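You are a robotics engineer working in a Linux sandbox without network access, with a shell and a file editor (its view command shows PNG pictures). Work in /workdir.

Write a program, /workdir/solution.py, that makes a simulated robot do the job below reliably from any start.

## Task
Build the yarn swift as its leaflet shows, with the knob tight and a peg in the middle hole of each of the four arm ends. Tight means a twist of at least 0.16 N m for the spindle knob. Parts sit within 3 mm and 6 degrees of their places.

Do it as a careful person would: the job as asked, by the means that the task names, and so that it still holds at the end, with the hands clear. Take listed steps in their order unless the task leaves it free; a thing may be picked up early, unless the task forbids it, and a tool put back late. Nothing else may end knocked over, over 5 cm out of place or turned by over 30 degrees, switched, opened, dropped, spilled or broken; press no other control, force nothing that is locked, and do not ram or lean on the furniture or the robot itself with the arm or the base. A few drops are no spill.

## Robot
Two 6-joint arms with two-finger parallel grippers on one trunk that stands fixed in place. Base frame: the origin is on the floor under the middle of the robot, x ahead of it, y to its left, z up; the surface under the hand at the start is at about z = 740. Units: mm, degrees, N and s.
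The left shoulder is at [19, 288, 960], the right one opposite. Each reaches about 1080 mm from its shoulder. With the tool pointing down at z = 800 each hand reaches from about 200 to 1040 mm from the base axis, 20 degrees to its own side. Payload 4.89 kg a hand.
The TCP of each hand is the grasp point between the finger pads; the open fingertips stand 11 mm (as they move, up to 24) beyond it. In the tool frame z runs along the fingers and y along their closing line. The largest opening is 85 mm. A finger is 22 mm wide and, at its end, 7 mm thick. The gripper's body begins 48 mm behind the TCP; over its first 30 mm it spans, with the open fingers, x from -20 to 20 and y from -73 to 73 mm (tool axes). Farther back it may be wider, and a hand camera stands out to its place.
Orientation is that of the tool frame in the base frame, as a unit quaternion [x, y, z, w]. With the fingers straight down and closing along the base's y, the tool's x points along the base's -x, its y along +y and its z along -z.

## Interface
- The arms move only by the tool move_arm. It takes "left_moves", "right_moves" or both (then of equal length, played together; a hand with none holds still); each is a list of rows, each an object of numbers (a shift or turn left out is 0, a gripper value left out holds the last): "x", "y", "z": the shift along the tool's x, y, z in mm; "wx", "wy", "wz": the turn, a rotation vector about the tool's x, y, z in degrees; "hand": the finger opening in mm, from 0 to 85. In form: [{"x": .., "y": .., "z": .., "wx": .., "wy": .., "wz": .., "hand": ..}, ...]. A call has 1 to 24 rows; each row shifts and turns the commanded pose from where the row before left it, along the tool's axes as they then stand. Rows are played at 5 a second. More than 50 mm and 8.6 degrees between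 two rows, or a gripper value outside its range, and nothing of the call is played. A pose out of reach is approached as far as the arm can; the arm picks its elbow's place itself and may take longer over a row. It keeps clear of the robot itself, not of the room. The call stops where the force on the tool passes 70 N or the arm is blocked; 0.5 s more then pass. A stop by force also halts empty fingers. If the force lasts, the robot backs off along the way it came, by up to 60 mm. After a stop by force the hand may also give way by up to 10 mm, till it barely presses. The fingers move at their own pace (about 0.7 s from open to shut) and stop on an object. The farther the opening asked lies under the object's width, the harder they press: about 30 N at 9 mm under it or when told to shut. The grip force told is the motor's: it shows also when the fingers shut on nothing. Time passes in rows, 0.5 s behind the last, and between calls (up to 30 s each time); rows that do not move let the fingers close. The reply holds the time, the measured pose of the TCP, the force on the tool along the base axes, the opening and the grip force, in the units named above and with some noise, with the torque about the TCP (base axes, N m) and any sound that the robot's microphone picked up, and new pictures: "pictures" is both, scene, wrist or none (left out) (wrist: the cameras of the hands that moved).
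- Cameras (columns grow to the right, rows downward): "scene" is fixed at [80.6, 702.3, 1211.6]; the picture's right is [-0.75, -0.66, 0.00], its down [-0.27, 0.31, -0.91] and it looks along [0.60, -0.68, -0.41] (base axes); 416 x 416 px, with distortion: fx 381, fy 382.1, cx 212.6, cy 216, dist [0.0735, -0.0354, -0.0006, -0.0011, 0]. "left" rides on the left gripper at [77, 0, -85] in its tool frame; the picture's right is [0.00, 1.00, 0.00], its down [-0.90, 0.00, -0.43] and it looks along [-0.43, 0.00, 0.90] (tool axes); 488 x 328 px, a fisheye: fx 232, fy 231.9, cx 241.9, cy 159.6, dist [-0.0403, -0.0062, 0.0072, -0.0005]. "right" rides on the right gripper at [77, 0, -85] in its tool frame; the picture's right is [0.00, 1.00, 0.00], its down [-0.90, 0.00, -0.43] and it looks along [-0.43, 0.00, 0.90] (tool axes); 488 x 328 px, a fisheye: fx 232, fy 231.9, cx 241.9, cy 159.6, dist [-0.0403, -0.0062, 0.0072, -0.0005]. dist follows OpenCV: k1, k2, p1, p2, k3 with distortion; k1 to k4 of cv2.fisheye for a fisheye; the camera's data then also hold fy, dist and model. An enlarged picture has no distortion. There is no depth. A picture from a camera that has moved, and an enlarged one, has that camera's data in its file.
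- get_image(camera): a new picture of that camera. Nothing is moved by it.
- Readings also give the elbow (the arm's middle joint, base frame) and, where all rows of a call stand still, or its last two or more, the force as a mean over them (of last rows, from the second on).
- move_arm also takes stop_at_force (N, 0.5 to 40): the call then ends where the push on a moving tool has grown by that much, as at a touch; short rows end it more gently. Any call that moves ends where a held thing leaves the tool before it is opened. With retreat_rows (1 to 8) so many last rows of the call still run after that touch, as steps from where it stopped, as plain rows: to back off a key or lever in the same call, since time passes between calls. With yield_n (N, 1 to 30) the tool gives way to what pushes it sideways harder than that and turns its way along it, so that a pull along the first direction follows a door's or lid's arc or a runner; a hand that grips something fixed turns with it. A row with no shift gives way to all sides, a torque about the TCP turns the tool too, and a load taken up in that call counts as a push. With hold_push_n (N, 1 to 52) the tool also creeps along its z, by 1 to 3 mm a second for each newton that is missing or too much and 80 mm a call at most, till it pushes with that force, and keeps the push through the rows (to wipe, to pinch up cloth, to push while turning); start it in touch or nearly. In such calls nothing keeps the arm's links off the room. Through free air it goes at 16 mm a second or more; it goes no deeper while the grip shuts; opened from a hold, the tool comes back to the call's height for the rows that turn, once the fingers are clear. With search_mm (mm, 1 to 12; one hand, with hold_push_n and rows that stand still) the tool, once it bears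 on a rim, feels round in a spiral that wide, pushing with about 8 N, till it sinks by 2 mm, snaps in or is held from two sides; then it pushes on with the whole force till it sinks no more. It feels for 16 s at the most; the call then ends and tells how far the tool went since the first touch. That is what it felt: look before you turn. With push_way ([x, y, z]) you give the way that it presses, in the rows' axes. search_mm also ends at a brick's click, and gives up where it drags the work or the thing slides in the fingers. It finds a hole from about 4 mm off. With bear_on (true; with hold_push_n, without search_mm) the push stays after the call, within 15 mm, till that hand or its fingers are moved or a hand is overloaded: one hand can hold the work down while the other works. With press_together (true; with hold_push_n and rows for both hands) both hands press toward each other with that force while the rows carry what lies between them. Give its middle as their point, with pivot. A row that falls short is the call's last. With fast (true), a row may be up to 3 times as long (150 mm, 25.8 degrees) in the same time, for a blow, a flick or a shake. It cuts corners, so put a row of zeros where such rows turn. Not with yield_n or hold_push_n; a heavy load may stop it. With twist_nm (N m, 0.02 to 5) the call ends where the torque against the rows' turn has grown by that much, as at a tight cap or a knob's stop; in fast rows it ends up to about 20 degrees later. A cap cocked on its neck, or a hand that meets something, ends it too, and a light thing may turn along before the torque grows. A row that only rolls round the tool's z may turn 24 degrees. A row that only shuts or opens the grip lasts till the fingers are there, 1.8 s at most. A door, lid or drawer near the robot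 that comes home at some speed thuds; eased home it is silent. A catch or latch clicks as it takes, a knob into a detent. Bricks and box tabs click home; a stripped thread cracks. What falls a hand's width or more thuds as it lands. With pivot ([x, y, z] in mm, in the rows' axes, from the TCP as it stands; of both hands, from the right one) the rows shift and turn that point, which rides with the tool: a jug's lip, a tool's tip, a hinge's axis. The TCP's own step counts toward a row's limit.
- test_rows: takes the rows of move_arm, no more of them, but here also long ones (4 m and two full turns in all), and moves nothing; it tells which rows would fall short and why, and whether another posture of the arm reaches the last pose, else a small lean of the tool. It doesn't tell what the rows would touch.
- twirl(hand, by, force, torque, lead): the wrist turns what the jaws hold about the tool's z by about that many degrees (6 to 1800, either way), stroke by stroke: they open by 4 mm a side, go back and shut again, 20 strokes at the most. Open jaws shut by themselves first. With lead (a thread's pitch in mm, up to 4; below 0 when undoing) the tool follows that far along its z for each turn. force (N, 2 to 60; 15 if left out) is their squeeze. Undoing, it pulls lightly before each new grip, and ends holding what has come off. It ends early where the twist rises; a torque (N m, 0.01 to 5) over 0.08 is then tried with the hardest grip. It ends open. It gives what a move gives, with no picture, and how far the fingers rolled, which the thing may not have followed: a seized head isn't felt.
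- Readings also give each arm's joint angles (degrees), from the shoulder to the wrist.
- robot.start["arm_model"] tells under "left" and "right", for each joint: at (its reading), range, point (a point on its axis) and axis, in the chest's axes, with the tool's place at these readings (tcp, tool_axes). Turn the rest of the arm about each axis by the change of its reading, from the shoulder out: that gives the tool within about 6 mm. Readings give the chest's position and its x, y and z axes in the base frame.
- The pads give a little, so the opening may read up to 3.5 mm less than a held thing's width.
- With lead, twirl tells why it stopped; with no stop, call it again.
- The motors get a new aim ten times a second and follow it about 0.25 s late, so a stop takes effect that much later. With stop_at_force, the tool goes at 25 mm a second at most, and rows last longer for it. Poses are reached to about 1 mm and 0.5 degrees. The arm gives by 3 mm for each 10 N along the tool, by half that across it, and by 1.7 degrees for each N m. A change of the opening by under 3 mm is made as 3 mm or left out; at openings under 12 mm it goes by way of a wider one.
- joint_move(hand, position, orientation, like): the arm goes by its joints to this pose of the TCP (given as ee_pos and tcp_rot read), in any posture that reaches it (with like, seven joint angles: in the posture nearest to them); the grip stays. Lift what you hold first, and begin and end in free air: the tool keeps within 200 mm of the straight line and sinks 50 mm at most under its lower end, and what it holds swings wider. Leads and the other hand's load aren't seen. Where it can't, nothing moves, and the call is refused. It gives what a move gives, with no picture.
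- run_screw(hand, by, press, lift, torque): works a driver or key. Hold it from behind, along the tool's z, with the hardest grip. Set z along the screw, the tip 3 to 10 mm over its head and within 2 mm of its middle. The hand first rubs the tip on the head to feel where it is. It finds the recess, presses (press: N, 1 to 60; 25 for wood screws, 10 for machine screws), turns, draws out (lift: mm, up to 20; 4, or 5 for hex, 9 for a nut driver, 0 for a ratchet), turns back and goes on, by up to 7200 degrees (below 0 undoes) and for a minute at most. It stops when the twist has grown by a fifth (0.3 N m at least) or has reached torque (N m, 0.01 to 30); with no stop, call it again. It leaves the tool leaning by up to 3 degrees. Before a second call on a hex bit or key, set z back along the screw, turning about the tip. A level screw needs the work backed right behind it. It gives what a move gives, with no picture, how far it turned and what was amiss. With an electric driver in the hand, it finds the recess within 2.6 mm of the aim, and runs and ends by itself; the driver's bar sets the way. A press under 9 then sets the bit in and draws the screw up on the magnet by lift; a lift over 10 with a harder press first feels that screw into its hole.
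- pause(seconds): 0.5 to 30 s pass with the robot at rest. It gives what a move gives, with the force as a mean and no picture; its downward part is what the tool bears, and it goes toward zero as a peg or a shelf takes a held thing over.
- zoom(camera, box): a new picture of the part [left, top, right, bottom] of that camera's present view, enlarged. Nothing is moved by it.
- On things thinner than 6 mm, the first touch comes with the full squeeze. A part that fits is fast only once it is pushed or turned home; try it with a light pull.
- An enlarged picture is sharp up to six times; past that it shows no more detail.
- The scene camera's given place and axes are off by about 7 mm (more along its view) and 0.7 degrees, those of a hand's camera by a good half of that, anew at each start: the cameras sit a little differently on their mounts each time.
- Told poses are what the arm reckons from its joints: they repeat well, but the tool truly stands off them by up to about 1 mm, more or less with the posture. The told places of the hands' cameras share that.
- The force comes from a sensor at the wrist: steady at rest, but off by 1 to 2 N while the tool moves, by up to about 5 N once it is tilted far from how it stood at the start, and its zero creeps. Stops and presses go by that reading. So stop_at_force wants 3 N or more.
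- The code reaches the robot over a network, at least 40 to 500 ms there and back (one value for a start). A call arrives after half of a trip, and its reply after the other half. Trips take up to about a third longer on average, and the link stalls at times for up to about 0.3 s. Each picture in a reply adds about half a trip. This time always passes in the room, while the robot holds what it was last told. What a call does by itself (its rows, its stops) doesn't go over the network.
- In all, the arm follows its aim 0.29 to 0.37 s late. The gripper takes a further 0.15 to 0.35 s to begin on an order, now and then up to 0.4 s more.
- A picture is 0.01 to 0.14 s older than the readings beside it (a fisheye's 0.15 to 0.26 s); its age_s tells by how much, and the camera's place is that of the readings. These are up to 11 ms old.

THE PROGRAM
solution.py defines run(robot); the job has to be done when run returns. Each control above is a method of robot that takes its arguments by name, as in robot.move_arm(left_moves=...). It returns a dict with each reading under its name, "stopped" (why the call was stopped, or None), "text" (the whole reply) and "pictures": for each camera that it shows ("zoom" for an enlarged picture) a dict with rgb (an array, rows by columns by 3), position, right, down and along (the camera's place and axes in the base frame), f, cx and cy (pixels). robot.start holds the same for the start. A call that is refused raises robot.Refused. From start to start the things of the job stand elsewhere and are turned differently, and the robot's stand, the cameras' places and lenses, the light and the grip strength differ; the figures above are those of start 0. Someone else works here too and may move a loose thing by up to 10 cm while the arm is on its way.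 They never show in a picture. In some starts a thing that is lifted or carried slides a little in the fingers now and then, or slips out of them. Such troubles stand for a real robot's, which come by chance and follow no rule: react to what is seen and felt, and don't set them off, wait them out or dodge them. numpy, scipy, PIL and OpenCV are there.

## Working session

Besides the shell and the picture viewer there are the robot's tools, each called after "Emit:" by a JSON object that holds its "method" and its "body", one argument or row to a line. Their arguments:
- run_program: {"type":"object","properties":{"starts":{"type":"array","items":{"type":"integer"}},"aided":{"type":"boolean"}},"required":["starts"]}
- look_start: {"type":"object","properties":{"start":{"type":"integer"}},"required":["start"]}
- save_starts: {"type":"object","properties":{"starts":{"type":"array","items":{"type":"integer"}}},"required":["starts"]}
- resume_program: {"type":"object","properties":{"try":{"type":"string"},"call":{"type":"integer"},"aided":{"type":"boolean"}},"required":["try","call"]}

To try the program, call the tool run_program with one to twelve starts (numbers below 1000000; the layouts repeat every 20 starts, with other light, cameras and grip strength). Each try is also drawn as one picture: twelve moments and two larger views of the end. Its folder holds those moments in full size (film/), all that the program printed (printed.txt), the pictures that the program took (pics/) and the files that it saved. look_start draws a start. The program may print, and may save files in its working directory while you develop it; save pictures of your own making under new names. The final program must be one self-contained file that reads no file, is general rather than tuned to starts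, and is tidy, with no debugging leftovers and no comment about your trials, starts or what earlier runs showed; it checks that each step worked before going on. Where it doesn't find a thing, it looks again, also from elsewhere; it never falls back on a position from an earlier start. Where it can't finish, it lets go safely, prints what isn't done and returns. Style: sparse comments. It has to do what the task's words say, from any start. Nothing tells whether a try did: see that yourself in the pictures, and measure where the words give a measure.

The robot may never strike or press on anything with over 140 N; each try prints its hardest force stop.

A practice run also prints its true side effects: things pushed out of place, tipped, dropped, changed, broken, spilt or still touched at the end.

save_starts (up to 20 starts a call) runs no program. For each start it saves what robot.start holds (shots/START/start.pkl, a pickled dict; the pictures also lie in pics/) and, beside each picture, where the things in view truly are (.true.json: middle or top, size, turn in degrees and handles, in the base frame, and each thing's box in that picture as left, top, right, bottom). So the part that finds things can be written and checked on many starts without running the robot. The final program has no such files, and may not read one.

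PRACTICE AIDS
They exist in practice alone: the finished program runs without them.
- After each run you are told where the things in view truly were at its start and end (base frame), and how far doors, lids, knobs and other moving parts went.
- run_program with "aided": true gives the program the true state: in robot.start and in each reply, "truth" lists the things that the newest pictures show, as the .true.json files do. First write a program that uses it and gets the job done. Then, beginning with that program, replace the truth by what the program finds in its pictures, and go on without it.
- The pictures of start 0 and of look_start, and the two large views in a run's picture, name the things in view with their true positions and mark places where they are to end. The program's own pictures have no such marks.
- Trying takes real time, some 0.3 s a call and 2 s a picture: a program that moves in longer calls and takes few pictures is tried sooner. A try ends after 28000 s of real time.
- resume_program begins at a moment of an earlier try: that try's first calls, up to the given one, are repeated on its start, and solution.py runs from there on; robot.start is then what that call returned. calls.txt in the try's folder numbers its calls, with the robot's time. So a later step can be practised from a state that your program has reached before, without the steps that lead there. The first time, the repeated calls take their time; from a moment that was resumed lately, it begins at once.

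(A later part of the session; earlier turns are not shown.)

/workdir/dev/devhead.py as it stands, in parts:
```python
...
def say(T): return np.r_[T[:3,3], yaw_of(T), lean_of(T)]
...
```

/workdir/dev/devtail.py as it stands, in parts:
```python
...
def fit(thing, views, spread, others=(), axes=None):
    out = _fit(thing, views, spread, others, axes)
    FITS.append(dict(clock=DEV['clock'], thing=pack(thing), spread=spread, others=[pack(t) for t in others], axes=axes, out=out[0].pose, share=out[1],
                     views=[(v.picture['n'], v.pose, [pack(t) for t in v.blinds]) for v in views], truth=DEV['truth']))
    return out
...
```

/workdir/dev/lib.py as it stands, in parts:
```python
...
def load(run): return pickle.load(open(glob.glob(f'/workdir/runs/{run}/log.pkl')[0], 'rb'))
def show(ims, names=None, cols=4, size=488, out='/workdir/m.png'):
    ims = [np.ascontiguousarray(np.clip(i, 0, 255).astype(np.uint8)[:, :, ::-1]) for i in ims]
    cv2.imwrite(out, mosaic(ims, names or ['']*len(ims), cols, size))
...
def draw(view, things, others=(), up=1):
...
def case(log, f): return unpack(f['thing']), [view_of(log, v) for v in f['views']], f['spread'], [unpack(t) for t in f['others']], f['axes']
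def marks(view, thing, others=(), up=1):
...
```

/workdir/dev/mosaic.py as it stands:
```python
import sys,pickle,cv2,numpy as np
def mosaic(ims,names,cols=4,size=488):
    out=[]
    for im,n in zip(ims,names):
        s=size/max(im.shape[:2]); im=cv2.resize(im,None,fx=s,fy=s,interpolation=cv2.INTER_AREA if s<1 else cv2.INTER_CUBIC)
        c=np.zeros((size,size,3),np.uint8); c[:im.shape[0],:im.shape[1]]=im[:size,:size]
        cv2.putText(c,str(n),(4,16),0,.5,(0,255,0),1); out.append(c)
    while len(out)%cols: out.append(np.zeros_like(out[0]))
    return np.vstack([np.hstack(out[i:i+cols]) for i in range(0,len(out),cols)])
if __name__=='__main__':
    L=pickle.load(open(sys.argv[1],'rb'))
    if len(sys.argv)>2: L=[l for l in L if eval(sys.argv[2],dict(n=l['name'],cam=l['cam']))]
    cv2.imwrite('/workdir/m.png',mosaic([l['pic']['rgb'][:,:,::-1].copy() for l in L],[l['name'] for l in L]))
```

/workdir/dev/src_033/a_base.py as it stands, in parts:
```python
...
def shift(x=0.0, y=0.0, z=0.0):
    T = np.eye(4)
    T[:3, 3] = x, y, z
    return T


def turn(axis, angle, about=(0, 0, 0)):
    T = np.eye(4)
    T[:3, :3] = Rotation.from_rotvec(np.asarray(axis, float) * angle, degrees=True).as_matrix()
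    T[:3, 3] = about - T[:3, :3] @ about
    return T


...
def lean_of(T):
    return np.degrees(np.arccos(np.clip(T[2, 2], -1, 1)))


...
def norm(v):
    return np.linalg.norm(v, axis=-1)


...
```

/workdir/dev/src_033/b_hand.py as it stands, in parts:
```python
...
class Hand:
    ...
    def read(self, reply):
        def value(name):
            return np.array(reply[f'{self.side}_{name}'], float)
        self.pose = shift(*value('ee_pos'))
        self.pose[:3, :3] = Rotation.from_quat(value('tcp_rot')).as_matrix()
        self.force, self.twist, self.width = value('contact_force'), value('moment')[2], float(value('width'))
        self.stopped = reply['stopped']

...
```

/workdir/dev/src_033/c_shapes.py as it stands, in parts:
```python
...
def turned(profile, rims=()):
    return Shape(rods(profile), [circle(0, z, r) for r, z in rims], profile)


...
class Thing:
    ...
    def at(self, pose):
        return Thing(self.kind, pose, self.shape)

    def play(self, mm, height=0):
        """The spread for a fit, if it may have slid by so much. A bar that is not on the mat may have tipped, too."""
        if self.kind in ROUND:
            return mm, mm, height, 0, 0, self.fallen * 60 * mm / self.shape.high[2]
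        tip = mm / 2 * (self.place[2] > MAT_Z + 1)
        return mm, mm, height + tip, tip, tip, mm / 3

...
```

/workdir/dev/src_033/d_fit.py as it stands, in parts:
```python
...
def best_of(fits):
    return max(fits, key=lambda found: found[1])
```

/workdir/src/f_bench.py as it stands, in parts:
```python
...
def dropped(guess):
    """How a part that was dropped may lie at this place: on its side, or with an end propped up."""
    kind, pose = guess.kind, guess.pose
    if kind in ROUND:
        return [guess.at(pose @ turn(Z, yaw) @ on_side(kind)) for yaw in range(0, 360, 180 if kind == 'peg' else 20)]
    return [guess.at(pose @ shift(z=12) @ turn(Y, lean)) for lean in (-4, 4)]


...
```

```bash
cd /workdir && cat dev/build.sh dev/ed.py dev/devhead.py dev/devtail.py dev/sabotage.py dev/resume.py dev/lib.py dev/plansim.py dev/margins.py; ls runs | tail -30
```

```text
cd /workdir
if [ "$1" = final ]; then cat src/[a-g]_*.py | grep -v '#dev$' > solution.py
else cat src/[a-g]_*.py dev/devhead.py dev/devtail.py > solution.py; fi
python3 -m py_compile solution.py && wc -l solution.py
def sub(path, old, new, count=1):
    path = '/workdir/' + path; s = open(path).read()
    assert s.count(old) == count, (path, old[:70], s.count(old))
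    open(path, 'w').write(s.replace(old, new))
def block(path, start, end, new):
    path = '/workdir/' + path; s = open(path).read()
    assert s.count(start) == 1, (path, start, s.count(start))
    i = s.index(start); j = s.index(end, i + 1) if end else len(s)
    open(path, 'w').write(s[:i] + new + s[j:])
import pickle, time, sys
np.set_printoptions(precision=2, suppress=True, linewidth=200)
DEV = dict(clock=0, truth=None, t0=time.time(), log=[])
NAMES = {'spindle foot':'spindle foot','cross foot':'cross foot','bearing collar':'collar','pale swift arm':'pale arm','dark swift arm':'dark arm','spindle knob':'knob','swift peg':'peg'}
def say(T): return np.r_[T[:3,3], yaw_of(T), lean_of(T)]
def note(*a):
    line = '%4.0f ' % DEV['clock'] + ' '.join('%.2f' % x if isinstance(x, (float, np.floating)) else str(x) for x in a)
    DEV['log'].append(line)
    if DEV.get('loud'): print(line)
def off(thing):
    kind = {'feet': 'spindle foot', 'arms': 'dark arm'}.get(thing.kind, thing.kind)
    ts = [t for t in DEV['truth'] or () if NAMES.get(t['name']) == kind]
    if not ts: return ''
    mid = apply(thing.pose, [0, 0, SHAPES[kind].high[2] / 2])
    t = min(ts, key=lambda t: norm(mid - t['centre']))
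    return 'OFF %s %.0f tilt %s' % (np.round(mid - t['centre'], 1), 0 if kind in ROUND else wrap(yaw_of(thing.pose) - t['yaw'], 180), t['tilt'])


_fit, _run = fit, run
FITS, PICS, SNAPS = [], [], []
def pack(t): return (t.kind, t.pose, None if t.kind != 'hand' else [k for k in range(87) if gripper(k) is t.shape][0])
def fit(thing, views, spread, others=(), axes=None):
    out = _fit(thing, views, spread, others, axes)
    FITS.append(dict(clock=DEV['clock'], thing=pack(thing), spread=spread, others=[pack(t) for t in others], axes=axes, out=out[0].pose, share=out[1],
                     views=[(v.picture['n'], v.pose, [pack(t) for t in v.blinds]) for v in views], truth=DEV['truth']))
    return out
class Tap:
    def __init__(s, robot): s.r, s.Refused = robot, robot.Refused; s.start = s.see(robot.start); DEV['calls'] = 0
    def see(s, r):
        DEV['calls'] = DEV.get('calls', 0) + 1
        DEV['clock'] = r.get('clock') or DEV['clock']
        if r.get('truth'): DEV['truth'] = r['truth']
        for p in (r.get('pictures') or {}).values():
            p['n'] = len(PICS); PICS.append({**p, 'clock': DEV['clock'], 'rgb': cv2.imencode('.jpg', p['rgb'], [1, 97])[1]})
        for l in r['text'].split('\n'):
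            if any(w in l for w in ('thud', 'crack', 'click', 'short', 'limit', 'felt', 'search', 'sank')): note('   TEXT', l[:200])
        return r
    def __getattr__(s, name): return lambda **k: s.see(getattr(s.r, name)(**k))
def snap(name):
    old = getattr(Job, name)
    def new(self, *a):
        SNAPS.append(dict(name=name, call=DEV['calls'], clock=DEV['clock'], args=[x.side if isinstance(x, Hand) else None if isinstance(x, Way) else x for x in a],
                          job={**{k: copy(getattr(self, k)) for k in ('mat', 'base', 'built', 'filled', 'spin')}, 'loose': [pack(t) for t in self.loose]},
                          hands=[(h.mount, h.held and pack(h.held), h.aim, h.camera) for h in self.hands]))
        note('--', name, a[0].thing.kind if a and isinstance(a[0], Way) else '', 'call', DEV['calls'])
        return old(self, *a)
    new.__name__ = name
    setattr(Job, name, new)
for name in ('pick', 'stack', 'lower', 'tighten', 'set_pegs', 'set_peg', 'turn_arms', 'recover'): snap(name)
def restore(robot, s):
    start = robot.pause(seconds=.5)
    start['pictures'] = {side: robot.get_image(camera=side)['pictures'][side] for side in ('left', 'right')}
    robot.start = start
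    job = Job(robot); job.__dict__.update(s['job']); job.loose = [Thing(k, T) for k, T, _ in job.loose]
    for h, (mount, held, aim, camera) in zip(job.hands, s['hands']): h.calibrated = True; h.mount, h.held, h.aim, h.camera = mount, held and Thing(*held[:2]), aim, camera
    args = [job.hands[a == 'right'] if isinstance(a, str) else a for a in s['args']]
    return job, args
def onward(job, tight=False):
    left = job.work([job.build] + [job.tighten] * (not tight) + [job.set_pegs]); print('left', [s.__name__ for s in left])
RESUME = None
def run(robot):
    import traceback
    try:
        RESUME(*restore(Tap(robot), STATE)) if RESUME else _run(Tap(robot))
    except Exception:
        DEV['log'].append(traceback.format_exc()); print(traceback.format_exc()[-600:])
    finally:
        print('clock %.0f real %.0f' % (DEV['clock'], time.time() - DEV['t0']))
        open('notes.txt', 'w').write('\n'.join(DEV['log']) + '\n')
        pickle.dump(dict(fits=FITS, pics=PICS), open('log.pkl', 'wb')); pickle.dump(SNAPS, open('snaps.pkl', 'wb'))


# test rig: lets chosen parts go shortly after they were lifted
PLAN = None
_send, _pick = Hand.send, Job.pick
def pick(self, way):
    global PLAN
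    if PLAN is None:
        rnd = np.random.default_rng(int(self.robot.start['pictures']['scene']['rgb'].astype(np.int64).sum()) + SALT)
        PLAN = dict(rnd=rnd, drops=Counter(DROPS(rnd)), skip={'peg': int(rnd.integers(4))}, armed=False)
    PLAN['armed'] = False
    _pick(self, way)
    kind = way.thing.kind
    if PLAN['skip'].get(kind):
        PLAN['skip'][kind] -= 1
    elif PLAN['drops'][kind]:
        PLAN['drops'][kind] -= 1
        PLAN['armed'] = True
def send(self, rows, **options):
    if PLAN and PLAN['armed'] and self.held:
        PLAN['armed'] = False
        kind, self.held = self.held.kind, None
        k = min(int(PLAN['rnd'].integers(LATE)), len(rows) - 1)
        if k == 0: rows = [{}, {}] + rows[:2]; rows[0] = {'hand': WIDTHS[kind] + 12.}
        else: rows = rows[:k + 3]; rows[k - 1] = {**rows[k - 1], 'hand': WIDTHS[kind] + 12.}
        _send(self, rows); self.aim = self.pose
        _send(self, [{'hand': max(WIDTHS[kind] - 12., 0.)}])
        r = self.robot.get_image(camera=self.side)
        note('SABOTAGE', kind, k, [(t['centre'], t['tilt']) for t in DEV['truth'] or () if NAMES.get(t['name']) == kind])
        raise Trouble(f'the {kind} slipped out of the fingers')
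    return _send(self, rows, **options)
Hand.send, Job.pick = send, pick
"usage: resume.py RUN CALL [file with def RESUME(job, args)] ; builds solution.py that starts from the snapshot at that call"
import sys, pickle, base64, os
os.system('sh /workdir/dev/build.sh')
s = [s for s in pickle.load(open(f'/workdir/runs/{sys.argv[1]}/snaps.pkl', 'rb')) if s['call'] == int(sys.argv[2])][-1]
print(s['name'], s['call'], s['clock'])
code = open(sys.argv[3]).read() if len(sys.argv) > 3 else 'def RESUME(job, args): onward(job)\n'
open('/workdir/solution.py', 'a').write(f"\nimport base64\nSTATE = pickle.loads(base64.b64decode({base64.b64encode(pickle.dumps(s))!r}))\n" + code)
import glob, pickle, sys
for f in sorted(glob.glob('/workdir/src/[a-g]_*.py')): exec(compile(open(f).read(), f, 'exec'))
exec(open('/workdir/dev/devhead.py').read())
DEV['loud'] = True
sys.path.insert(0, '/workdir/dev')
from mosaic import mosaic
def load(run): return pickle.load(open(glob.glob(f'/workdir/runs/{run}/log.pkl')[0], 'rb'))
def show(ims, names=None, cols=4, size=488, out='/workdir/m.png'):
    ims = [np.ascontiguousarray(np.clip(i, 0, 255).astype(np.uint8)[:, :, ::-1]) for i in ims]
    cv2.imwrite(out, mosaic(ims, names or ['']*len(ims), cols, size))
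def true_pose(truth, n, k=0):
    t = [t for t in truth if t['name'] == n][k]
    return level(*t['centre'], t['yaw'])
def draw(view, things, others=(), up=1):
    im = cv2.resize(view.rgb, None, fx=up, fy=up, interpolation=cv2.INTER_CUBIC) if up != 1 else view.rgb.copy()
    im = 255*(np.clip(im, 0, 255)/255)**.75
    for t in things:
        P = apply(t.pose, t.shape.outline(apply(inv(t.pose), view.eye)))
        ok = ~hidden(view, P[:,2], [t, *others, *view.blinds])
        for u, v in view.project(P[ok][:, ::2].reshape(-1,3)):
            u, v = int(round((u+.5)*up-.5)), int(round((v+.5)*up-.5))
            if 0 <= v < im.shape[0] and 0 <= u < im.shape[1]: im[v, u] = (0,255,0)
    return im
def true_things(truth):
    return [Thing(NAMES[t['name']], level(*t['centre'][:2], t['foot_top_z'][0], t['yaw'])) for t in truth if t['name'] in NAMES]
def unpack(t): return Thing(t[0], t[1], gripper(t[2]) if t[0] == 'hand' else None)
def view_of(log, v):
    p = dict(log['pics'][v[0]]); p['rgb'] = cv2.imdecode(p['rgb'], 1)
    out = View(p, blinds=[unpack(t) for t in v[2]]); out.pose = v[1]; out.eye = v[1][:3, 3]
    return out
def case(log, f): return unpack(f['thing']), [view_of(log, v) for v in f['views']], f['spread'], [unpack(t) for t in f['others']], f['axes']
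def marks(view, thing, others=(), up=1):
    "matched pieces green, unmatched red"
    im = cv2.resize(view.rgb, None, fx=up, fy=up, interpolation=cv2.INTER_CUBIC) if up != 1 else view.rgb.copy()
    im = 255*(np.clip(im, 0, 255)/255)**.75
    P = apply(thing.pose, thing.shape.outline(apply(inv(thing.pose), view.eye))); uv = view.project(P)
    ok = view.shows(uv).all(1) & (norm(uv[:, 4] - uv[:, 0]) > 1); ok[ok] = ~hidden(view, P[ok, 2], [thing, *others, *view.blinds])
    if not ok.any(): return im
    r, m, p = edge_responses(view, thing, others, np.zeros(6), thing.pose)
    _, good = fine_step(r, m, p, np.zeros(6), np.zeros(6))
    for piece, g in zip(uv[ok], good):
        for u, v in piece:
            u, v = int(round((u+.5)*up-.5)), int(round((v+.5)*up-.5))
            if 0 <= v < im.shape[0] and 0 <= u < im.shape[1]: im[v, u] = (0,255,0) if g else (255,0,0)
    return im
def overlays(specs, cols=4, size=400):
    ims, names = [], []
    for run, kind, clock in specs:
        log = load(run)
        f = [f for f in log['fits'] if f['thing'][0] == kind and abs(f['clock'] - clock) < 0.8][0]
        t, vs, sp, o, ax = case(log, f)
        for v in vs: ims.append(marks(v, t.at(f['out']), o)); names.append('%s %s %d %.2f' % (run[9:], kind, clock, f['share']))
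    show(ims, names, cols, size)
exec(open('/workdir/dev/lib.py').read())
class Fake:
    def __init__(s, st): s.start = st
def layouts():
    import re
    txt = open('/workdir/layouts.txt').read().split('\n')
    for s in range(20):
        items = re.findall(r'\| ([a-z ]+) (-?\d+),(-?\d+) y(-?\d+)', txt[2*s+1])
        yield s, [(n, float(x), float(y), float(a)) for n, x, y, a in items]
def bench(s, items):
    b = Job(Fake(pickle.load(open(f'/workdir/shots/{s}/start.pkl','rb'))))
    pegs = []
    for n, x, y, a in items:
        k = {'bearing collar':'collar','spindle knob':'knob'}.get(n, n)
        if k == 'board': b.mat = level(x, y, 751, wrap(a+90))
        elif k == 'peg': pegs.append((x, y)); b.loose.append(Thing('peg', shift(x, y, 753)))
        elif k in SEATS: b.loose.append(Thing(k, level(x, y, 751, a)))
    b.loose.append(Thing('stand', level(*np.mean(pegs, 0), 751, yaw_of(b.mat))))
    for h in b.hands:
        def move(*goals, h=h, opening=None, **k):
            h.pose = h.aim = goals[-1]; h.width = opening or h.width; return True
        h.move = move; h.grip = lambda w, h=h: setattr(h, 'width', w)
        h.move(b.mat @ level(-40, 210*h.sign, 300) @ DOWN)
    return b
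def carry(b, w, lift):
    h, k = w.hand, w.thing.kind
    b.give_way_to(h); b.travel(h, shift(z=HOVER) @ w.thing.pose @ w.grip, WIDTHS[k] + 14)
    h.move(shift(z=20) @ w.thing.pose @ w.grip); h.width = WIDTHS[k]; h.held = Thing(k, inv(w.grip)); b.take_off(w.thing)
    b.travel(h, shift(z=lift) @ w.goal @ w.grip); h.held = None; h.move(shift(z=70) @ w.goal @ w.grip, opening=WIDTHS[k] + 14)
def simulate(b):
    DEV['loud'] = False; DEV['log'].clear()
    t0 = time.time(); b.base = b.choose_site(); out = ['site %s %.1fs' % (say(inv(b.mat) @ b.base)[[0,1,3]].round(), time.time()-t0)]
    while len(b.built) < 6:
        w = b.next_move(); k = w.thing.kind
        if w is None: raise Trouble('no way')
        out.append('%s:%s' % (k[:4], w.hand.side[0]))
        if norm((w.goal-b.base)[:2,3]) > 1:
            carry(b, w, 20); b.loose.append(Thing(k, w.goal)); out[-1] = 'PARK ' + out[-1]
        else:
            carry(b, w, TIP - SEATS[k][2,3] + 14 if b.built else 20); b.built.append(k)
    b.base = shift(*(b.turning_site(w.hand) - b.base[:3,3])) @ b.base
    t0 = time.time()
    while len(b.filled) < 4:
        ways = b.peg_ways(b.spin)
        if ways:
            e = min(ways, key=lambda e: ways[e].cost); carry(b, ways[e], 30); b.filled.append(e); out.append('p%d' % e)
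        else:
            b.spin = max((0, 180, 90, -90), key=lambda spin: len(b.peg_ways(spin)) - spin % 180 / 200 - abs(wrap(spin - b.spin)) / 900); out.append('spin%d' % b.spin)
            if len(out) > 30: raise Trouble('loop')
    return ' '.join(out) + ' %.1fs ' % (time.time() - t0) + ' '.join(l[5:24] for l in DEV['log'] if 'travel' in l)
if __name__ == '__main__':
    for s, items in layouts():
        try: print(s, simulate(bench(s, items)))
        except Trouble as e: print(s, '!!', e)
import re, glob, collections, sys
import numpy as np
rows = collections.defaultdict(list)
for pat in sys.argv[1:]:
  for f in glob.glob(f'/workdir/runs/{pat}*/notes.txt'):
    for l in open(f):
        m = re.match(r' *(\d+) (see|load|on spindle|spot|feet) ?(.*?) ?(left|right)? \[(.*?)\] ([\d.]+) OFF \[(.*?)\]', l)
        if m and m[3] != 'again' and max(abs(float(x)) for x in m[7].split()) < 6 and int(m[1]) > 20:
            rows[m[2] + ' ' + m[3]].append((float(m[6]), f.split('/')[3][:3] + '_' + f.split('/')[3][9:] + '@' + m[1]))
        m = re.match(r' *(\d+) sees (\w+) ([\d.]+)', l)
        if m and .25 < float(m[3]) < .6: rows['sees ' + m[2]].append((float(m[3]), f.split('/')[3][:3] + '_' + f.split('/')[3][9:] + '@' + m[1]))
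for k in sorted(rows):
    r = sorted(rows[k]); print('%-22s n=%3d med %.2f ' % (k, len(r), np.median([x for x, _ in r])), ' '.join('%.2f:%s' % x for x in r[:4]))
029_start13
030_start13
031_start10
031_start2
031_start3
031_start4
031_start5
031_start6
031_start7
031_start9
032_start11
032_start12
032_start14
032_start15
032_start16
032_start17
032_start18
032_start19
033_start20
033_start22
033_start31
033_start32
033_start33
033_start34
033_start35
033_start36
033_start37
033_start38
033_start39
033_start41
```

```bash
cd /workdir && grep -n -E "peg (touch|push|level)|TROUBLE|arrive|load peg" runs/033_start36/notes.txt | tail -42 | cut -c1-170; echo; grep -n -E "TROUBLE|spot knob|site|-- pick|see knob" runs/033_start31/notes.txt | cut -c1-170 | head -30
```

```text
34: 141 arrive [ 0.29 -0.54  0.43] [ 0.38 -0.2   0.3 ]
46: 183 arrive [-0.38  0.08 -0.23] [-0.28 -0.11  0.13]
61: 244 arrive [-0.04  0.05  0.04] [0.2  0.02 0.02]
77: 290 arrive [-0.4   0.09  0.68] [-0.07 -0.01 -0.11]
93: 353 arrive [0.32 0.34 0.19] [ 0.06 -0.11  0.27]
131: 654 load peg [ 0.03  0.83 -4.56 -0.    0.18] 0.88 OFF [-0.8  0.2  1.4] 0 tilt 0
132: 657 arrive [-0.01 -0.56  0.52] [-0.04 -0.05 -0.11]
133: 662 peg touch [  0.49  -0.83 -10.48] 10.76 [-0.7  0.4  1.6] True
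134: 668 load peg [-0.34 -0.86  0.26  0.    0.42] 0.73 OFF [0.5 1.1 0.9] 0 tilt 4
135: 668 peg push 18 12.70 [ -3.7   -0.51 -26.04] [-0.6  0.6  4.6] True
136: 672 peg level [ 2.4  1.8 -1.2]
144: 697 load peg [-0.19 -0.41  0.61 -0.    0.24] 0.80 OFF [-0.2  0.4  0.6] 0 tilt 0
145: 700 arrive [0.17 0.21 0.27] [0.5  0.21 0.05]
146: 706 peg touch [  0.2   -0.17 -16.53] 16.39 [-0.7  0.1  0.1] True
147: 712 load peg [-0.22 -0.74  2.62 -0.    0.3 ] 0.63 OFF [-0.6  0.8  2.4] 0 tilt 6
149: 712 peg push 18 12.74 [ -0.23   0.95 -26.03] [0.  0.5 3.3] True
151: 716 peg level [ 1.4 -2.   0. ]
160: 749 load peg [0.11 0.46 0.61 0.01 0.1 ] 0.81 OFF [-0.4  0.9  0.4] 0 tilt 1
161: 753 arrive [-0.42  0.1   0.52] [-0.81 -0.37 -0.02]
162: 758 peg touch [  0.22   1.51 -15.79] 11.78 [-0.4 -0.1  0.5] True
163: 764 load peg [-0.07  0.41  0.34  0.    0.11] 0.89 OFF [-1.1  0.7  1. ] 0 tilt 5
164: 764 peg push 18 0.08 [ -0.74   0.74 -18.27] [-1.3 -0.3  6.3] True
165: 768 load peg [-0.31  0.5   2.44  0.    0.26] 0.97 OFF [-0.8  0.6  1.2] 0 tilt 5
166: 768 peg push 25 0.21 [ -0.96   0.52 -19.02] [0.8 0.8 8.1] True
167: 772 load peg [-0.02 -0.31  0.22 -0.    0.09] 0.97 OFF [-0.3 -0.3  1. ] 0 tilt 5
168: 772 peg push 32 -0.14 [ -1.11  -0.05 -19.29] [-1.3  1.6  9.9] True
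169: 776 peg level [-1.   1.9  8.7]
172: 784 TROUBLE the dark arm is not where it should be
183: 806 load peg [-0.56  0.03 -1.1   0.    0.51] 0.94 OFF [ 0.3  1.2 -0.2] 0 tilt 1
184: 809 arrive [-0.64 -1.25  1.4 ] [0.91 0.25 0.11]
196: 842 load peg [-0.11  0.11 -3.54  0.    0.15] 0.90 OFF [-1.   0.6  0.1] 0 tilt 0
197: 846 arrive [0.03 0.06 0.25] [ 0.09  0.12 -0.06]
198: 852 peg touch [ -0.75  -0.08 -22.05] 13.14 [-1.   2.   1.2] True
199: 860 load peg [-0.39  0.02  8.18  0.    0.43] 0.80 OFF [-1.  -0.6  1.3] 0 tilt 6
200: 860 peg push 18 12.99 [ -4.09  -1.23 -35.74] [-0.6  0.6  5.7] True
202: 863 peg level [-0.8  1.5 -0.4]
217: 927 load peg [ 0.06 -0.1   0.72 -0.    0.07] 0.90 OFF [-0.1  0.3  0.9] 0 tilt 0
218: 931 arrive [-0.33 -0.01  0.16] [ 0.02  0.79 -0.  ]
219: 936 peg touch [  0.98  -0.58 -11.34] 10.98 [-0.3  0.6  1.1] True
220: 942 load peg [-0.08 -0.09  0.37  0.    0.36] 0.67 OFF [-0.2  0.4  0.7] 0 tilt 4
221: 942 peg push 18 12.75 [ -1.31  -1.23 -26.91] [-1.1  0.6  5.2] True
223: 946 peg level [-1.7 -0.2 -0.6]

14:  70 spot knob right [ 716.15 -163.28  751.     -0.      0.  ] 1.00 OFF [-1.9 -1.3  0. ] 0 tilt 0
19:  70 site [-10. -60.   0. 120.   0.] 33.41
20:  70 -- pick dark arm call 49
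27: 122 -- pick spindle foot call 70
35: 154 -- pick cross foot call 89
48: 198 -- pick collar call 114
63: 246 -- pick pale arm call 137
77: 304 -- pick dark arm call 163
93: 344 TROUBLE no way to bring the knob to its place
101: 354 spot knob right [ 716.34 -163.37  751.     -0.5     0.  ] 0.92 OFF [-1.7 -1.4  0. ] 0 tilt 0
107: 366 TROUBLE no way to bring the knob to its place
113: 375 spot knob right [ 716.23 -162.95  751.     -0.5     0.  ] 0.92 OFF [-1.8 -0.9  0. ] 0 tilt 0
118: 375 TROUBLE no way to bring the knob to its place
124: 387 spot knob right [ 716.14 -163.4   751.     -1.      0.  ] 0.88 OFF [-1.9 -1.4  0. ] 0 tilt 0
129: 387 TROUBLE no way to bring the knob to its place
135: 399 spot knob right [ 716.37 -163.23  751.     -0.      0.  ] 0.92 OFF [-1.6 -1.2  0. ] 0 tilt 0
140: 399 TROUBLE no way to bring the knob to its place
```

```bash
cd /workdir && for d in runs/032_*; do echo "== $d"; grep -E "SABOTAGE|TROUBLE|put peg" $d/notes.txt | cut -c1-150 | awk '{k=$0; sub(/^ *[0-9]+ /,"",k); if (k!=p) print; p=k}' | grep -v "slipped out" | head -14; done
```

```text
== runs/032_start11
 129 SABOTAGE cross foot 1 [([746.0, 299.0, 760.0], 0)]
 194 SABOTAGE collar 0 [([660.0, 319.0, 766.0], 0)]
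 338 SABOTAGE knob 1 [([718.0, -162.0, 764.0], 0)]
 679 SABOTAGE peg 0 [([572.0, -30.0, 853.0], 1), ([775.0, -68.0, 859.0], 1), ([790.0, -215.0, 810.0], 0), ([790.0, -274.0, 811.0], 0)]
== runs/032_start12
 146 SABOTAGE collar 1 [([727.0, 301.0, 766.0], 0)]
 211 SABOTAGE pale arm 1 [([634.0, 223.0, 771.0], 4)]
 270 TROUBLE not found: pale arm
 324 TROUBLE the pale arm is not where it should be
 445 TROUBLE not found: pale arm
== runs/032_start14
 116 SABOTAGE spindle foot 0 [([912.0, 19.0, 790.0], 0)]
 213 SABOTAGE collar 2 [([755.0, 257.0, 766.0], 0)]
 392 SABOTAGE knob 0 [([774.0, -94.0, 764.0], 0)]
 683 SABOTAGE peg 0 [([735.0, -136.0, 811.0], 9), ([738.0, -202.0, 810.0], 0), ([801.0, -145.0, 810.0], 0), ([798.0, -205.0, 811.0], 0)]
 720 TROUBLE not found: peg
== runs/032_start15
 126 TROUBLE the cross foot is not where it should be
 163 SABOTAGE cross foot 0 [([780.0, 416.0, 760.0], 0)]
 253 SABOTAGE collar 0 [([652.0, 367.0, 766.0], 0)]
 380 SABOTAGE knob 2 [([756.0, 75.0, 764.0], 180)]
 398 TROUBLE no way to bring the knob to its place
== runs/032_start16
  86 SABOTAGE spindle foot 1 [([697.0, 65.0, 791.0], 1)]
 179 SABOTAGE collar 1 [([771.0, 286.0, 766.0], 0)]
 326 SABOTAGE knob 1 [([663.0, -173.0, 764.0], 0)]
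 686 SABOTAGE peg 0 [([716.0, 1.0, 857.0], 0), ([517.0, 52.0, 858.0], 0), ([743.0, -228.0, 810.0], 0), ([745.0, -288.0, 811.0], 0)]
== runs/032_start17
 162 SABOTAGE collar 2 [([658.0, 258.0, 766.0], 0)]
 242 SABOTAGE pale arm 0 [([514.0, 198.0, 759.0], 0)]
 349 SABOTAGE knob 2 [([668.0, -124.0, 764.0], 0)]
 840 SABOTAGE peg 2 [([561.0, 252.0, 859.0], 1), ([760.0, 203.0, 853.0], 1), ([646.0, -166.0, 759.0], 89), ([709.0, 3.0, 859.0], 1)]
 880 put peg [-0.84 -0.05  0.18 -0.43  0.3 ] [ 0.4 -1.   2.5]
== runs/032_start18
 164 SABOTAGE collar 1 [([741.0, 333.0, 766.0], 0)]
 245 SABOTAGE pale arm 0 [([518.0, 304.0, 759.0], 0)]
 350 SABOTAGE knob 0 [([660.0, -106.0, 764.0], 0)]
 668 SABOTAGE peg 1 [([514.0, 39.0, 856.0], 0), ([335.0, -195.0, 245.0], 149), ([723.0, -166.0, 810.0], 0), ([721.0, -226.0, 810.0], 0)]
 774 TROUBLE no way to bring a peg to an empty hole
 804 TROUBLE not found: peg
 830 TROUBLE the peg is not where it should be
 859 TROUBLE not found: peg
== runs/032_start19
  87 TROUBLE something is in the way of the spindle foot
 147 SABOTAGE cross foot 1 [([617.0, 382.0, 760.0], 0)]
 221 SABOTAGE collar 2 [([675.0, 267.0, 784.0], 180)]
 238 TROUBLE no way to bring the collar to its place
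 273 TROUBLE not found: collar
 291 TROUBLE no way to bring the collar to its place
```

```bash
cd /workdir && grep -h "peg push" runs/03[123]_*/notes.txt | awk '{print $4, int($5+0.5)}' | sort -n | uniq -c | awk '{printf "%s:%s x%s  ", $2,$3,$1}'; echo; grep -B3 "peg push 25" runs/03[123]_*/notes.txt | grep "peg push" | cut -c1-140; sed -n 169,184p runs/033_start36/notes.txt | cut -c1-150
```

```text
18:0 x2  18:11 x2  18:12 x8  18:13 x29  18:14 x28  18:15 x13  18:16 x3  18:17 x2  18:18 x1  18:19 x5  25:0 x1  25:12 x1  25:13 x1  25:19 x2  25:3 x1  32:0 x1  32:1 x1  32:12 x1  
runs/031_start7/notes.txt- 796 peg push 18 11.04 [ -1.38  -0.7  -31.1 ] [ 0.  -0.1  5.1] True
runs/031_start7/notes.txt: 800 peg push 25 19.04 [  0.02  -0.25 -38.42] [ 1.6 -0.6  2.9] True
runs/032_start17/notes.txt- 913 peg push 18 -0.67 [ -4.49  -0.24 -18.62] [ 0.5 -0.5  5.8] True
runs/032_start17/notes.txt: 918 peg push 25 3.44 [ -7.79  -0.45 -23.72] [-1.  -1.8  9. ] True
runs/033_start32/notes.txt- 752 peg push 18 11.54 [ -1.52   1.94 -24.88] [0.  0.1 3.7] True
runs/033_start32/notes.txt: 756 peg push 25 12.52 [ -1.52   2.04 -27.11] [ 1.  -1.2  7.3] True
runs/033_start34/notes.txt- 566 peg push 18 11.58 [ -2.96  -0.5  -24.33] [-0.6 -1.   4.3] True
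runs/033_start34/notes.txt: 570 peg push 25 19.25 [ -4.43  -0.3  -32.95] [-1.  -0.1  7. ] True
runs/033_start35/notes.txt- 673 peg push 18 11.37 [ -0.67  -1.26 -25.53] [ 1.1 -0.4  5.9] True
runs/033_start35/notes.txt: 676 peg push 25 11.61 [ -0.94  -1.74 -26.05] [0.7 1.  6.7] True
runs/033_start36/notes.txt- 764 peg push 18 0.08 [ -0.74   0.74 -18.27] [-1.3 -0.3  6.3] True
runs/033_start36/notes.txt: 768 peg push 25 0.21 [ -0.96   0.52 -19.02] [0.8 0.8 8.1] True
 776 peg level [-1.   1.9  8.7]
 779   lands [ 0.11 -1.4  -5.84]
 784 see dark arm [ 2.09  0.14  0.04 -0.09  3.57] 0.23 OFF [-0.3  0.3 -4. ] 0 tilt 7
 784 TROUBLE the dark arm is not where it should be
 784 -- recover  call 441
 788    TEXT left hand out of reach, approached as far as the arm can: row 4 (row 4: the arm would meet the other arm; short by 14.0 mm and 0.0 degree
 794   lands [0.14 1.83 2.9 ]
 794 spot stand right [ 714.04 -257.44  751.      1.07    0.  ] 1.00 
 794 spot arms left [630.93 142.5  798.35 120.4    2.89] 0.72 OFF [ 0.1 -0.8 -1.7] -1 tilt 3
 794 feet [631.17 142.47 751.    30.72   0.  ] 0.74 OFF [-0.8 -0.5 -0. ] -0 tilt 0
 794 sees peg 0.05
 794 sees peg 0.00
 794 sees peg 0.82
 806   lands [-1.26 -1.79  2.4 ]
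 806 load peg [-0.56  0.03 -1.1   0.    0.51] 0.94 OFF [ 0.3  1.2 -0.2] 0 tilt 1
 809 arrive [-0.64 -1.25  1.4 ] [0.91 0.25 0.11]
```

```bash
cd /workdir && cat > /tmp/a.py <<'E'
exec(open('/workdir/dev/lib.py').read())
log = load('032_start15')
fs = [f for f in log['fits'] if f['thing'][0] == 'knob' and f['clock'] > 385 and log['pics'][f['views'][0][0]].get('model') != 'fisheye']
seen, ims, names = set(), [], []
for f in fs:
    n = f['views'][0][0]
    if n in seen: continue
    seen.add(n)
    t, vs, sp, o, ax = case(log, f)
    up, s1 = fit(t, vs, t.play(4), o)
    g = t.at(t.pose @ turn(Y, 180, 13 * Z))
    dn, s2 = fit(g, vs, g.play(12), o)
    print(f['clock'], say(t.pose), s1, s2, say(dn.pose))
    ims += [marks(vs[0], up, o), marks(vs[0], dn, o)]; names += ['up %.2f' % s1, 'inv %.2f' % s2]
show(ims[:8], names[:8], 4, 330)
E
timeout 300 python3 /tmp/a.py
```

```text
388.5 [708.66 198.27 821.   -48.91   0.  ] 0.15384615384615385 0.125 [720.54 187.86 847.   131.1  180.  ]
388.5 [602.97  95.41 751.     1.5    0.  ] 0.1 0.2222222222222222 [ 604.46   98.02  777.   -178.49  180.  ]
388.5 [ 520.99 -256.57  751.      1.5     0.  ] 0.23076923076923078 0.0 [ 530.05 -265.7   777.   -178.5   180.  ]
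388.5 [ 700.5  -153.06  751.      1.5     0.  ] 0.20833333333333334 0.08333333333333333 [ 712.12 -158.69  777.   -178.48  180.  ]
398.4 [708.66 198.27 821.   -48.91   0.  ] 0.07692307692307693 0.23076923076923078 [693.85 192.24 847.   131.08 180.  ]
398.4 [748.79  68.66 751.     1.5    0.  ] 0.5416666666666666 0.8 [ 757.28   78.22  777.   -178.61  180.  ]
404.0 [708.4  198.17 821.   -48.93   0.  ] 0.2692307692307692 0.25 [717.74 190.67 847.   131.09 180.  ]
404.0 [744.9   73.86 751.     1.5    0.  ] 0.5 0.25 [ 757.29   85.78  777.   -178.48  180.  ]
411.9 [708.43 198.07 821.   -48.91   0.  ] 0.23076923076923078 0.23076923076923078 [722.73 197.81 847.   131.08 180.  ]
411.9 [600.49  93.11 751.     1.5    0.  ] 0.25 0.0 [ 600.49   93.11  777.   -178.5   180.  ]
411.9 [758.14  79.33 751.     1.5    0.  ] 0.4230769230769231 0.75 [ 760.82   80.48  777.   -178.51  180.  ]
420.1 [708.38 198.17 821.   -48.92   0.  ] 0.15384615384615385 0.25 [717.62 189.61 847.   131.05 180.  ]
420.1 [745.22  71.13 751.     1.5    0.  ] 0.38461538461538464 0.25 [ 756.24   85.31  777.   -178.49  180.  ]
427.5 [708.45 198.01 821.   -48.93   0.  ] 0.23076923076923078 0.1875 [724.18 187.63 847.   131.07 180.  ]
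427.5 [745.47  72.11 751.     1.5    0.  ] 0.38461538461538464 0.3125 [ 755.92   83.7   777.   -178.47  180.  ]
```

View /workdir/m.png

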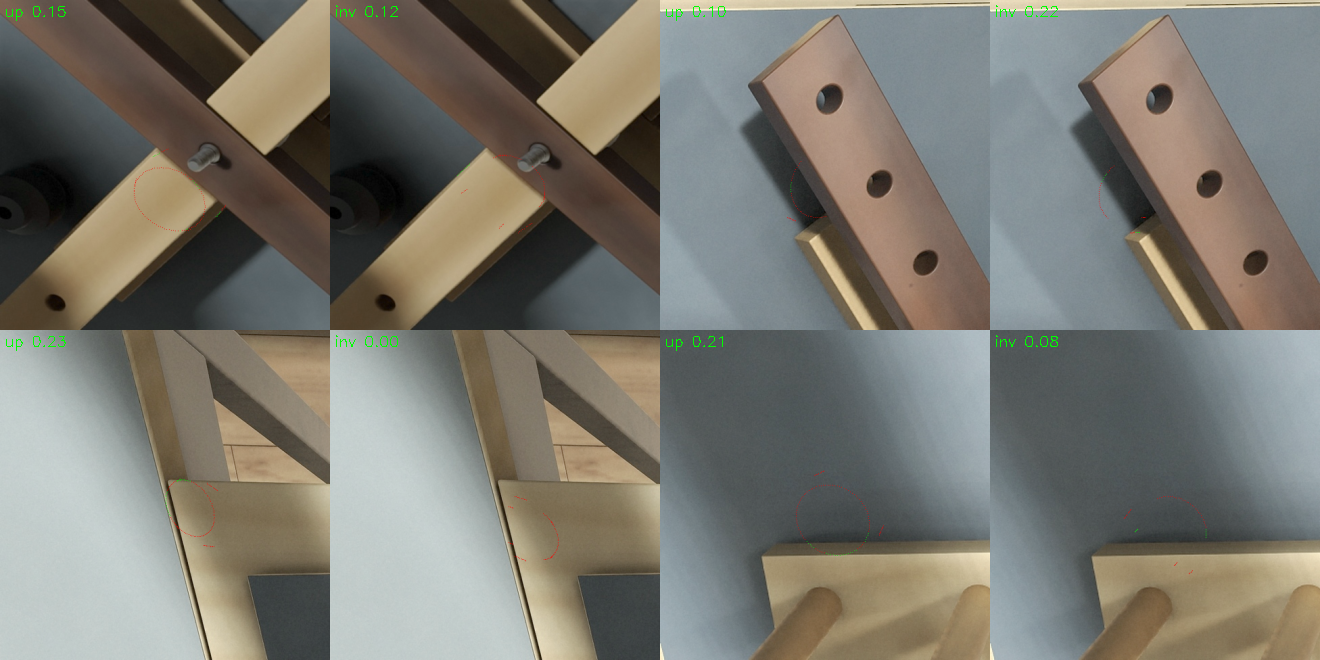

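```bash
cd /workdir && cat > /tmp/a.py <<'E'
exec(open('/workdir/dev/lib.py').read())
log = load('032_start15')
fs = [f for f in log['fits'] if f['thing'][0] == 'knob' and f['clock'] > 385 and log['pics'][f['views'][0][0]].get('model') != 'fisheye' and norm(f['thing'][1][:2,3] - [756,75]) < 20]
seen, ims, names = set(), [], []
for f in fs:
    n = f['views'][0][0]
    if n in seen: continue
    seen.add(n)
    t, vs, sp, o, ax = case(log, f)
    g = t.at(shift(756, 75, 751) @ turn(Y, 180, 13 * Z))
    im = 255*(vs[0].rgb/255)**.45
    ims += [im]; names += ['%d' % f['clock']]
    ims += [draw(vs[0], [g], o)]; names += ['true']
show(ims[:8], names[:8], 4, 330)
E
timeout 300 python3 /tmp/a.py
```

```text
(no output)
```

View /workdir/m.png

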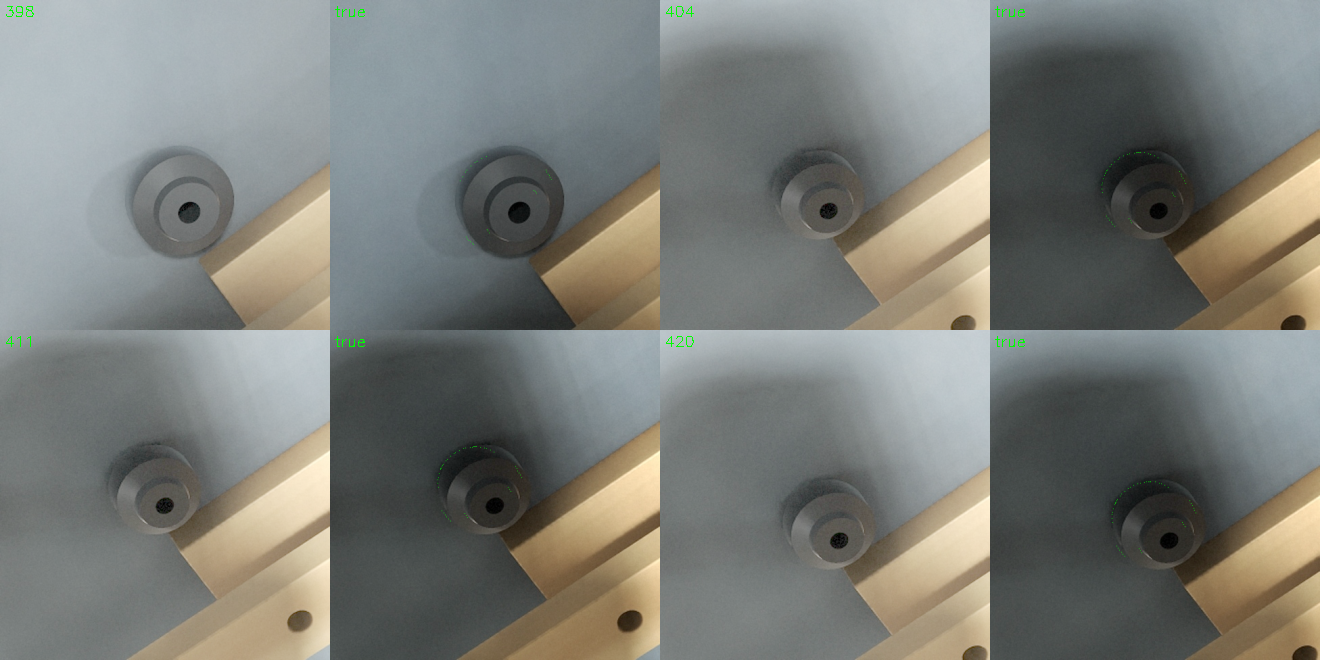

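```bash
cd /workdir && cat > /tmp/a.py <<'E'
exec(open('/workdir/dev/lib.py').read())
prof = [(9, 0), (9, 5), (15, 7), (16, 19), (13, 26)]
variants = {'old': [(13, 26)], 'boss': [(13, 26), (9, 0), (3.2, 0)], 'all': [(13, 26), (9, 0), (3.2, 0), (15, 7)]}
log = load('032_start15')
fs = [f for f in log['fits'] if f['thing'][0] == 'knob' and f['clock'] > 385 and log['pics'][f['views'][0][0]].get('model') != 'fisheye' and norm(f['thing'][1][:2,3] - [756,75]) < 20]
seen, ims, names = set(), [], []
for f in fs:
    n = f['views'][0][0]
    if n in seen: continue
    seen.add(n)
    t, vs, sp, o, ax = case(log, f)
    out = []
    for name, rims in variants.items():
        t = Thing('knob', t.pose, turned(prof, rims))
        g = t.at(t.pose @ turn(Y, 180, 13 * Z))
        dn, s2 = fit(g, vs, g.play(12), o)
        side, s3 = best_of(fit(g, vs, g.play(12), o) for g in dropped(t))
        out.append('%s up %.2f inv %.2f %s side %.2f' % (name, fit(t, vs, t.play(4), o)[1], s2, (dn.place[:2] - [756, 75]).round(1), s3))
        if name == 'boss': ims.append(marks(vs[0], dn, o))
    print(int(f['clock']), ' | '.join(out))
show(ims[:4], None, 4, 330)
import collections
res = collections.defaultdict(list)
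for run in ['031_start2', '031_start4', '033_start20', '033_start33', '033_start35', '032_start14']:
    log = load(run)
    for f in log['fits']:
        if f['thing'][0] == 'knob' and f['share'] > .5 and lean_of(f['out']) < 30:
            t, vs, sp, o, ax = case(log, f)
            for name, rims in variants.items():
                r, s = fit(Thing('knob', t.pose, turned(prof, rims)), vs, sp, o, ax)
                res[name].append((s, norm(r.place - f['out'][:3, 3])))
for k, v in res.items(): v = np.array(v); print(k, len(v), np.percentile(v[:, 0], [0, 10, 50]), np.percentile(v[:, 1], [50, 90, 100]))
E
timeout 550 python3 /tmp/a.py
```

```text
398 old up 0.54 inv 0.80 [1.3 3.2] side 0.56 | boss up 0.54 inv 0.52 [-5.5  4.9] side 0.57 | all up 0.41 inv 0.77 [-0.9  1.3] side 0.50
404 old up 0.50 inv 0.25 [ 1.3 10.8] side 0.72 | boss up 0.50 inv 0.23 [1.1 9.8] side 0.50 | all up 0.44 inv 0.70 [-0.3  1.7] side 0.43
411 old up 0.42 inv 0.75 [4.8 5.5] side 0.58 | boss up 0.42 inv 0.68 [-0.1  1.8] side 0.50 | all up 0.50 inv 0.63 [-0.1  1.7] side 0.46
420 old up 0.38 inv 0.25 [ 0.2 10.3] side 0.68 | boss up 0.38 inv 0.75 [-0.2  1.7] side 0.51 | all up 0.33 inv 0.65 [-0.3  1.7] side 0.47
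427 old up 0.38 inv 0.31 [-0.1  8.7] side 0.68 | boss up 0.38 inv 0.68 [-0.3  2.1] side 0.60 | all up 0.31 inv 0.67 [-0.3  2. ] side 0.50
old 60 [0.7 0.8 0.9] [0.02 0.15 0.32]
boss 60 [0.7 0.8 0.9] [0.02 0.15 0.32]
all 60 [0.56 0.76 0.89] [0.08 0.92 1.88]
```

```bash
cd /workdir && cat > /tmp/a.py <<'E'
exec(open('/workdir/dev/lib.py').read())
prof = [(9, 0), (9, 5), (15, 7), (16, 19), (13, 26)]
log = load('032_start15')
fs = [f for f in log['fits'] if f['thing'][0] == 'knob' and f['clock'] > 385 and log['pics'][f['views'][0][0]].get('model') != 'fisheye' and norm(f['thing'][1][:2,3] - [756,75]) < 20]
seen, ims, cases = set(), [], []
for f in fs:
    n = f['views'][0][0]
    if n in seen: continue
    seen.add(n); cases.append(case(log, f))
for rims in ([(9, 0), (3.2, 0), (15, 7)], [(9, 0), (3.2, 0), (14, 7)], [(9, 0), (3.2, 0), (14.5, 10)], [(9, 0), (3.2, 0), (15, 10)], [(9, 0), (3.2, 0), (15.5, 12)], [(9, 0), (3, 0), (15, 8)], [(9.3, 0), (3.2, 0), (14.5, 8)]):
  for top in ([], [(13, 26)]):
    out = []
    for t, vs, sp, o, ax in cases:
        g = Thing('knob', t.pose @ turn(Y, 180, 13 * Z), turned(prof, rims + top))
        dn, s2 = fit(g, vs, g.play(12), o); out.append(s2)
        if len(ims) < 4 and not top: ims.append(cv2.resize(marks(vs[0], dn, o), None, fx=1, fy=1))
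    print(rims, top, np.array(out))
h = ims[0].shape[0]
show([i[int(h*.38):int(h*.85), int(h*.3):int(h*.77)] for i in ims[:4]], None, 4, 330)
E
timeout 550 python3 /tmp/a.py
```

```text
[(9, 0), (3.2, 0), (15, 7)] [] [0.82 0.73 0.71 0.77 0.77]
[(9, 0), (3.2, 0), (15, 7)] [(13, 26)] [0.77 0.7  0.63 0.65 0.67]
[(9, 0), (3.2, 0), (14, 7)] [] [0.58 0.58 0.56 0.56 0.5 ]
[(9, 0), (3.2, 0), (14, 7)] [(13, 26)] [0.55 0.48 0.47 0.53 0.48]
[(9, 0), (3.2, 0), (14.5, 10)] [] [0.97 0.87 0.89 0.89 0.84]
[(9, 0), (3.2, 0), (14.5, 10)] [(13, 26)] [0.86 0.76 0.76 0.76 0.72]
[(9, 0), (3.2, 0), (15, 10)] [] [0.97 0.88 0.88 0.93 0.81]
[(9, 0), (3.2, 0), (15, 10)] [(13, 26)] [0.91 0.8  0.72 0.78 0.68]
[(9, 0), (3.2, 0), (15.5, 12)] [] [0.83 0.75 0.7  0.3  0.3 ]
[(9, 0), (3.2, 0), (15.5, 12)] [(13, 26)] [0.8  0.67 0.63 0.67 0.31]
[(9, 0), (3, 0), (15, 8)] [] [0.88 0.63 0.65 0.65 0.69]
[(9, 0), (3, 0), (15, 8)] [(13, 26)] [0.83 0.48 0.55 0.63 0.58]
[(9.3, 0), (3.2, 0), (14.5, 8)] [] [0.7  0.35 0.62 0.63 0.56]
[(9.3, 0), (3.2, 0), (14.5, 8)] [(13, 26)] [0.68 0.52 0.55 0.63 0.55]
```

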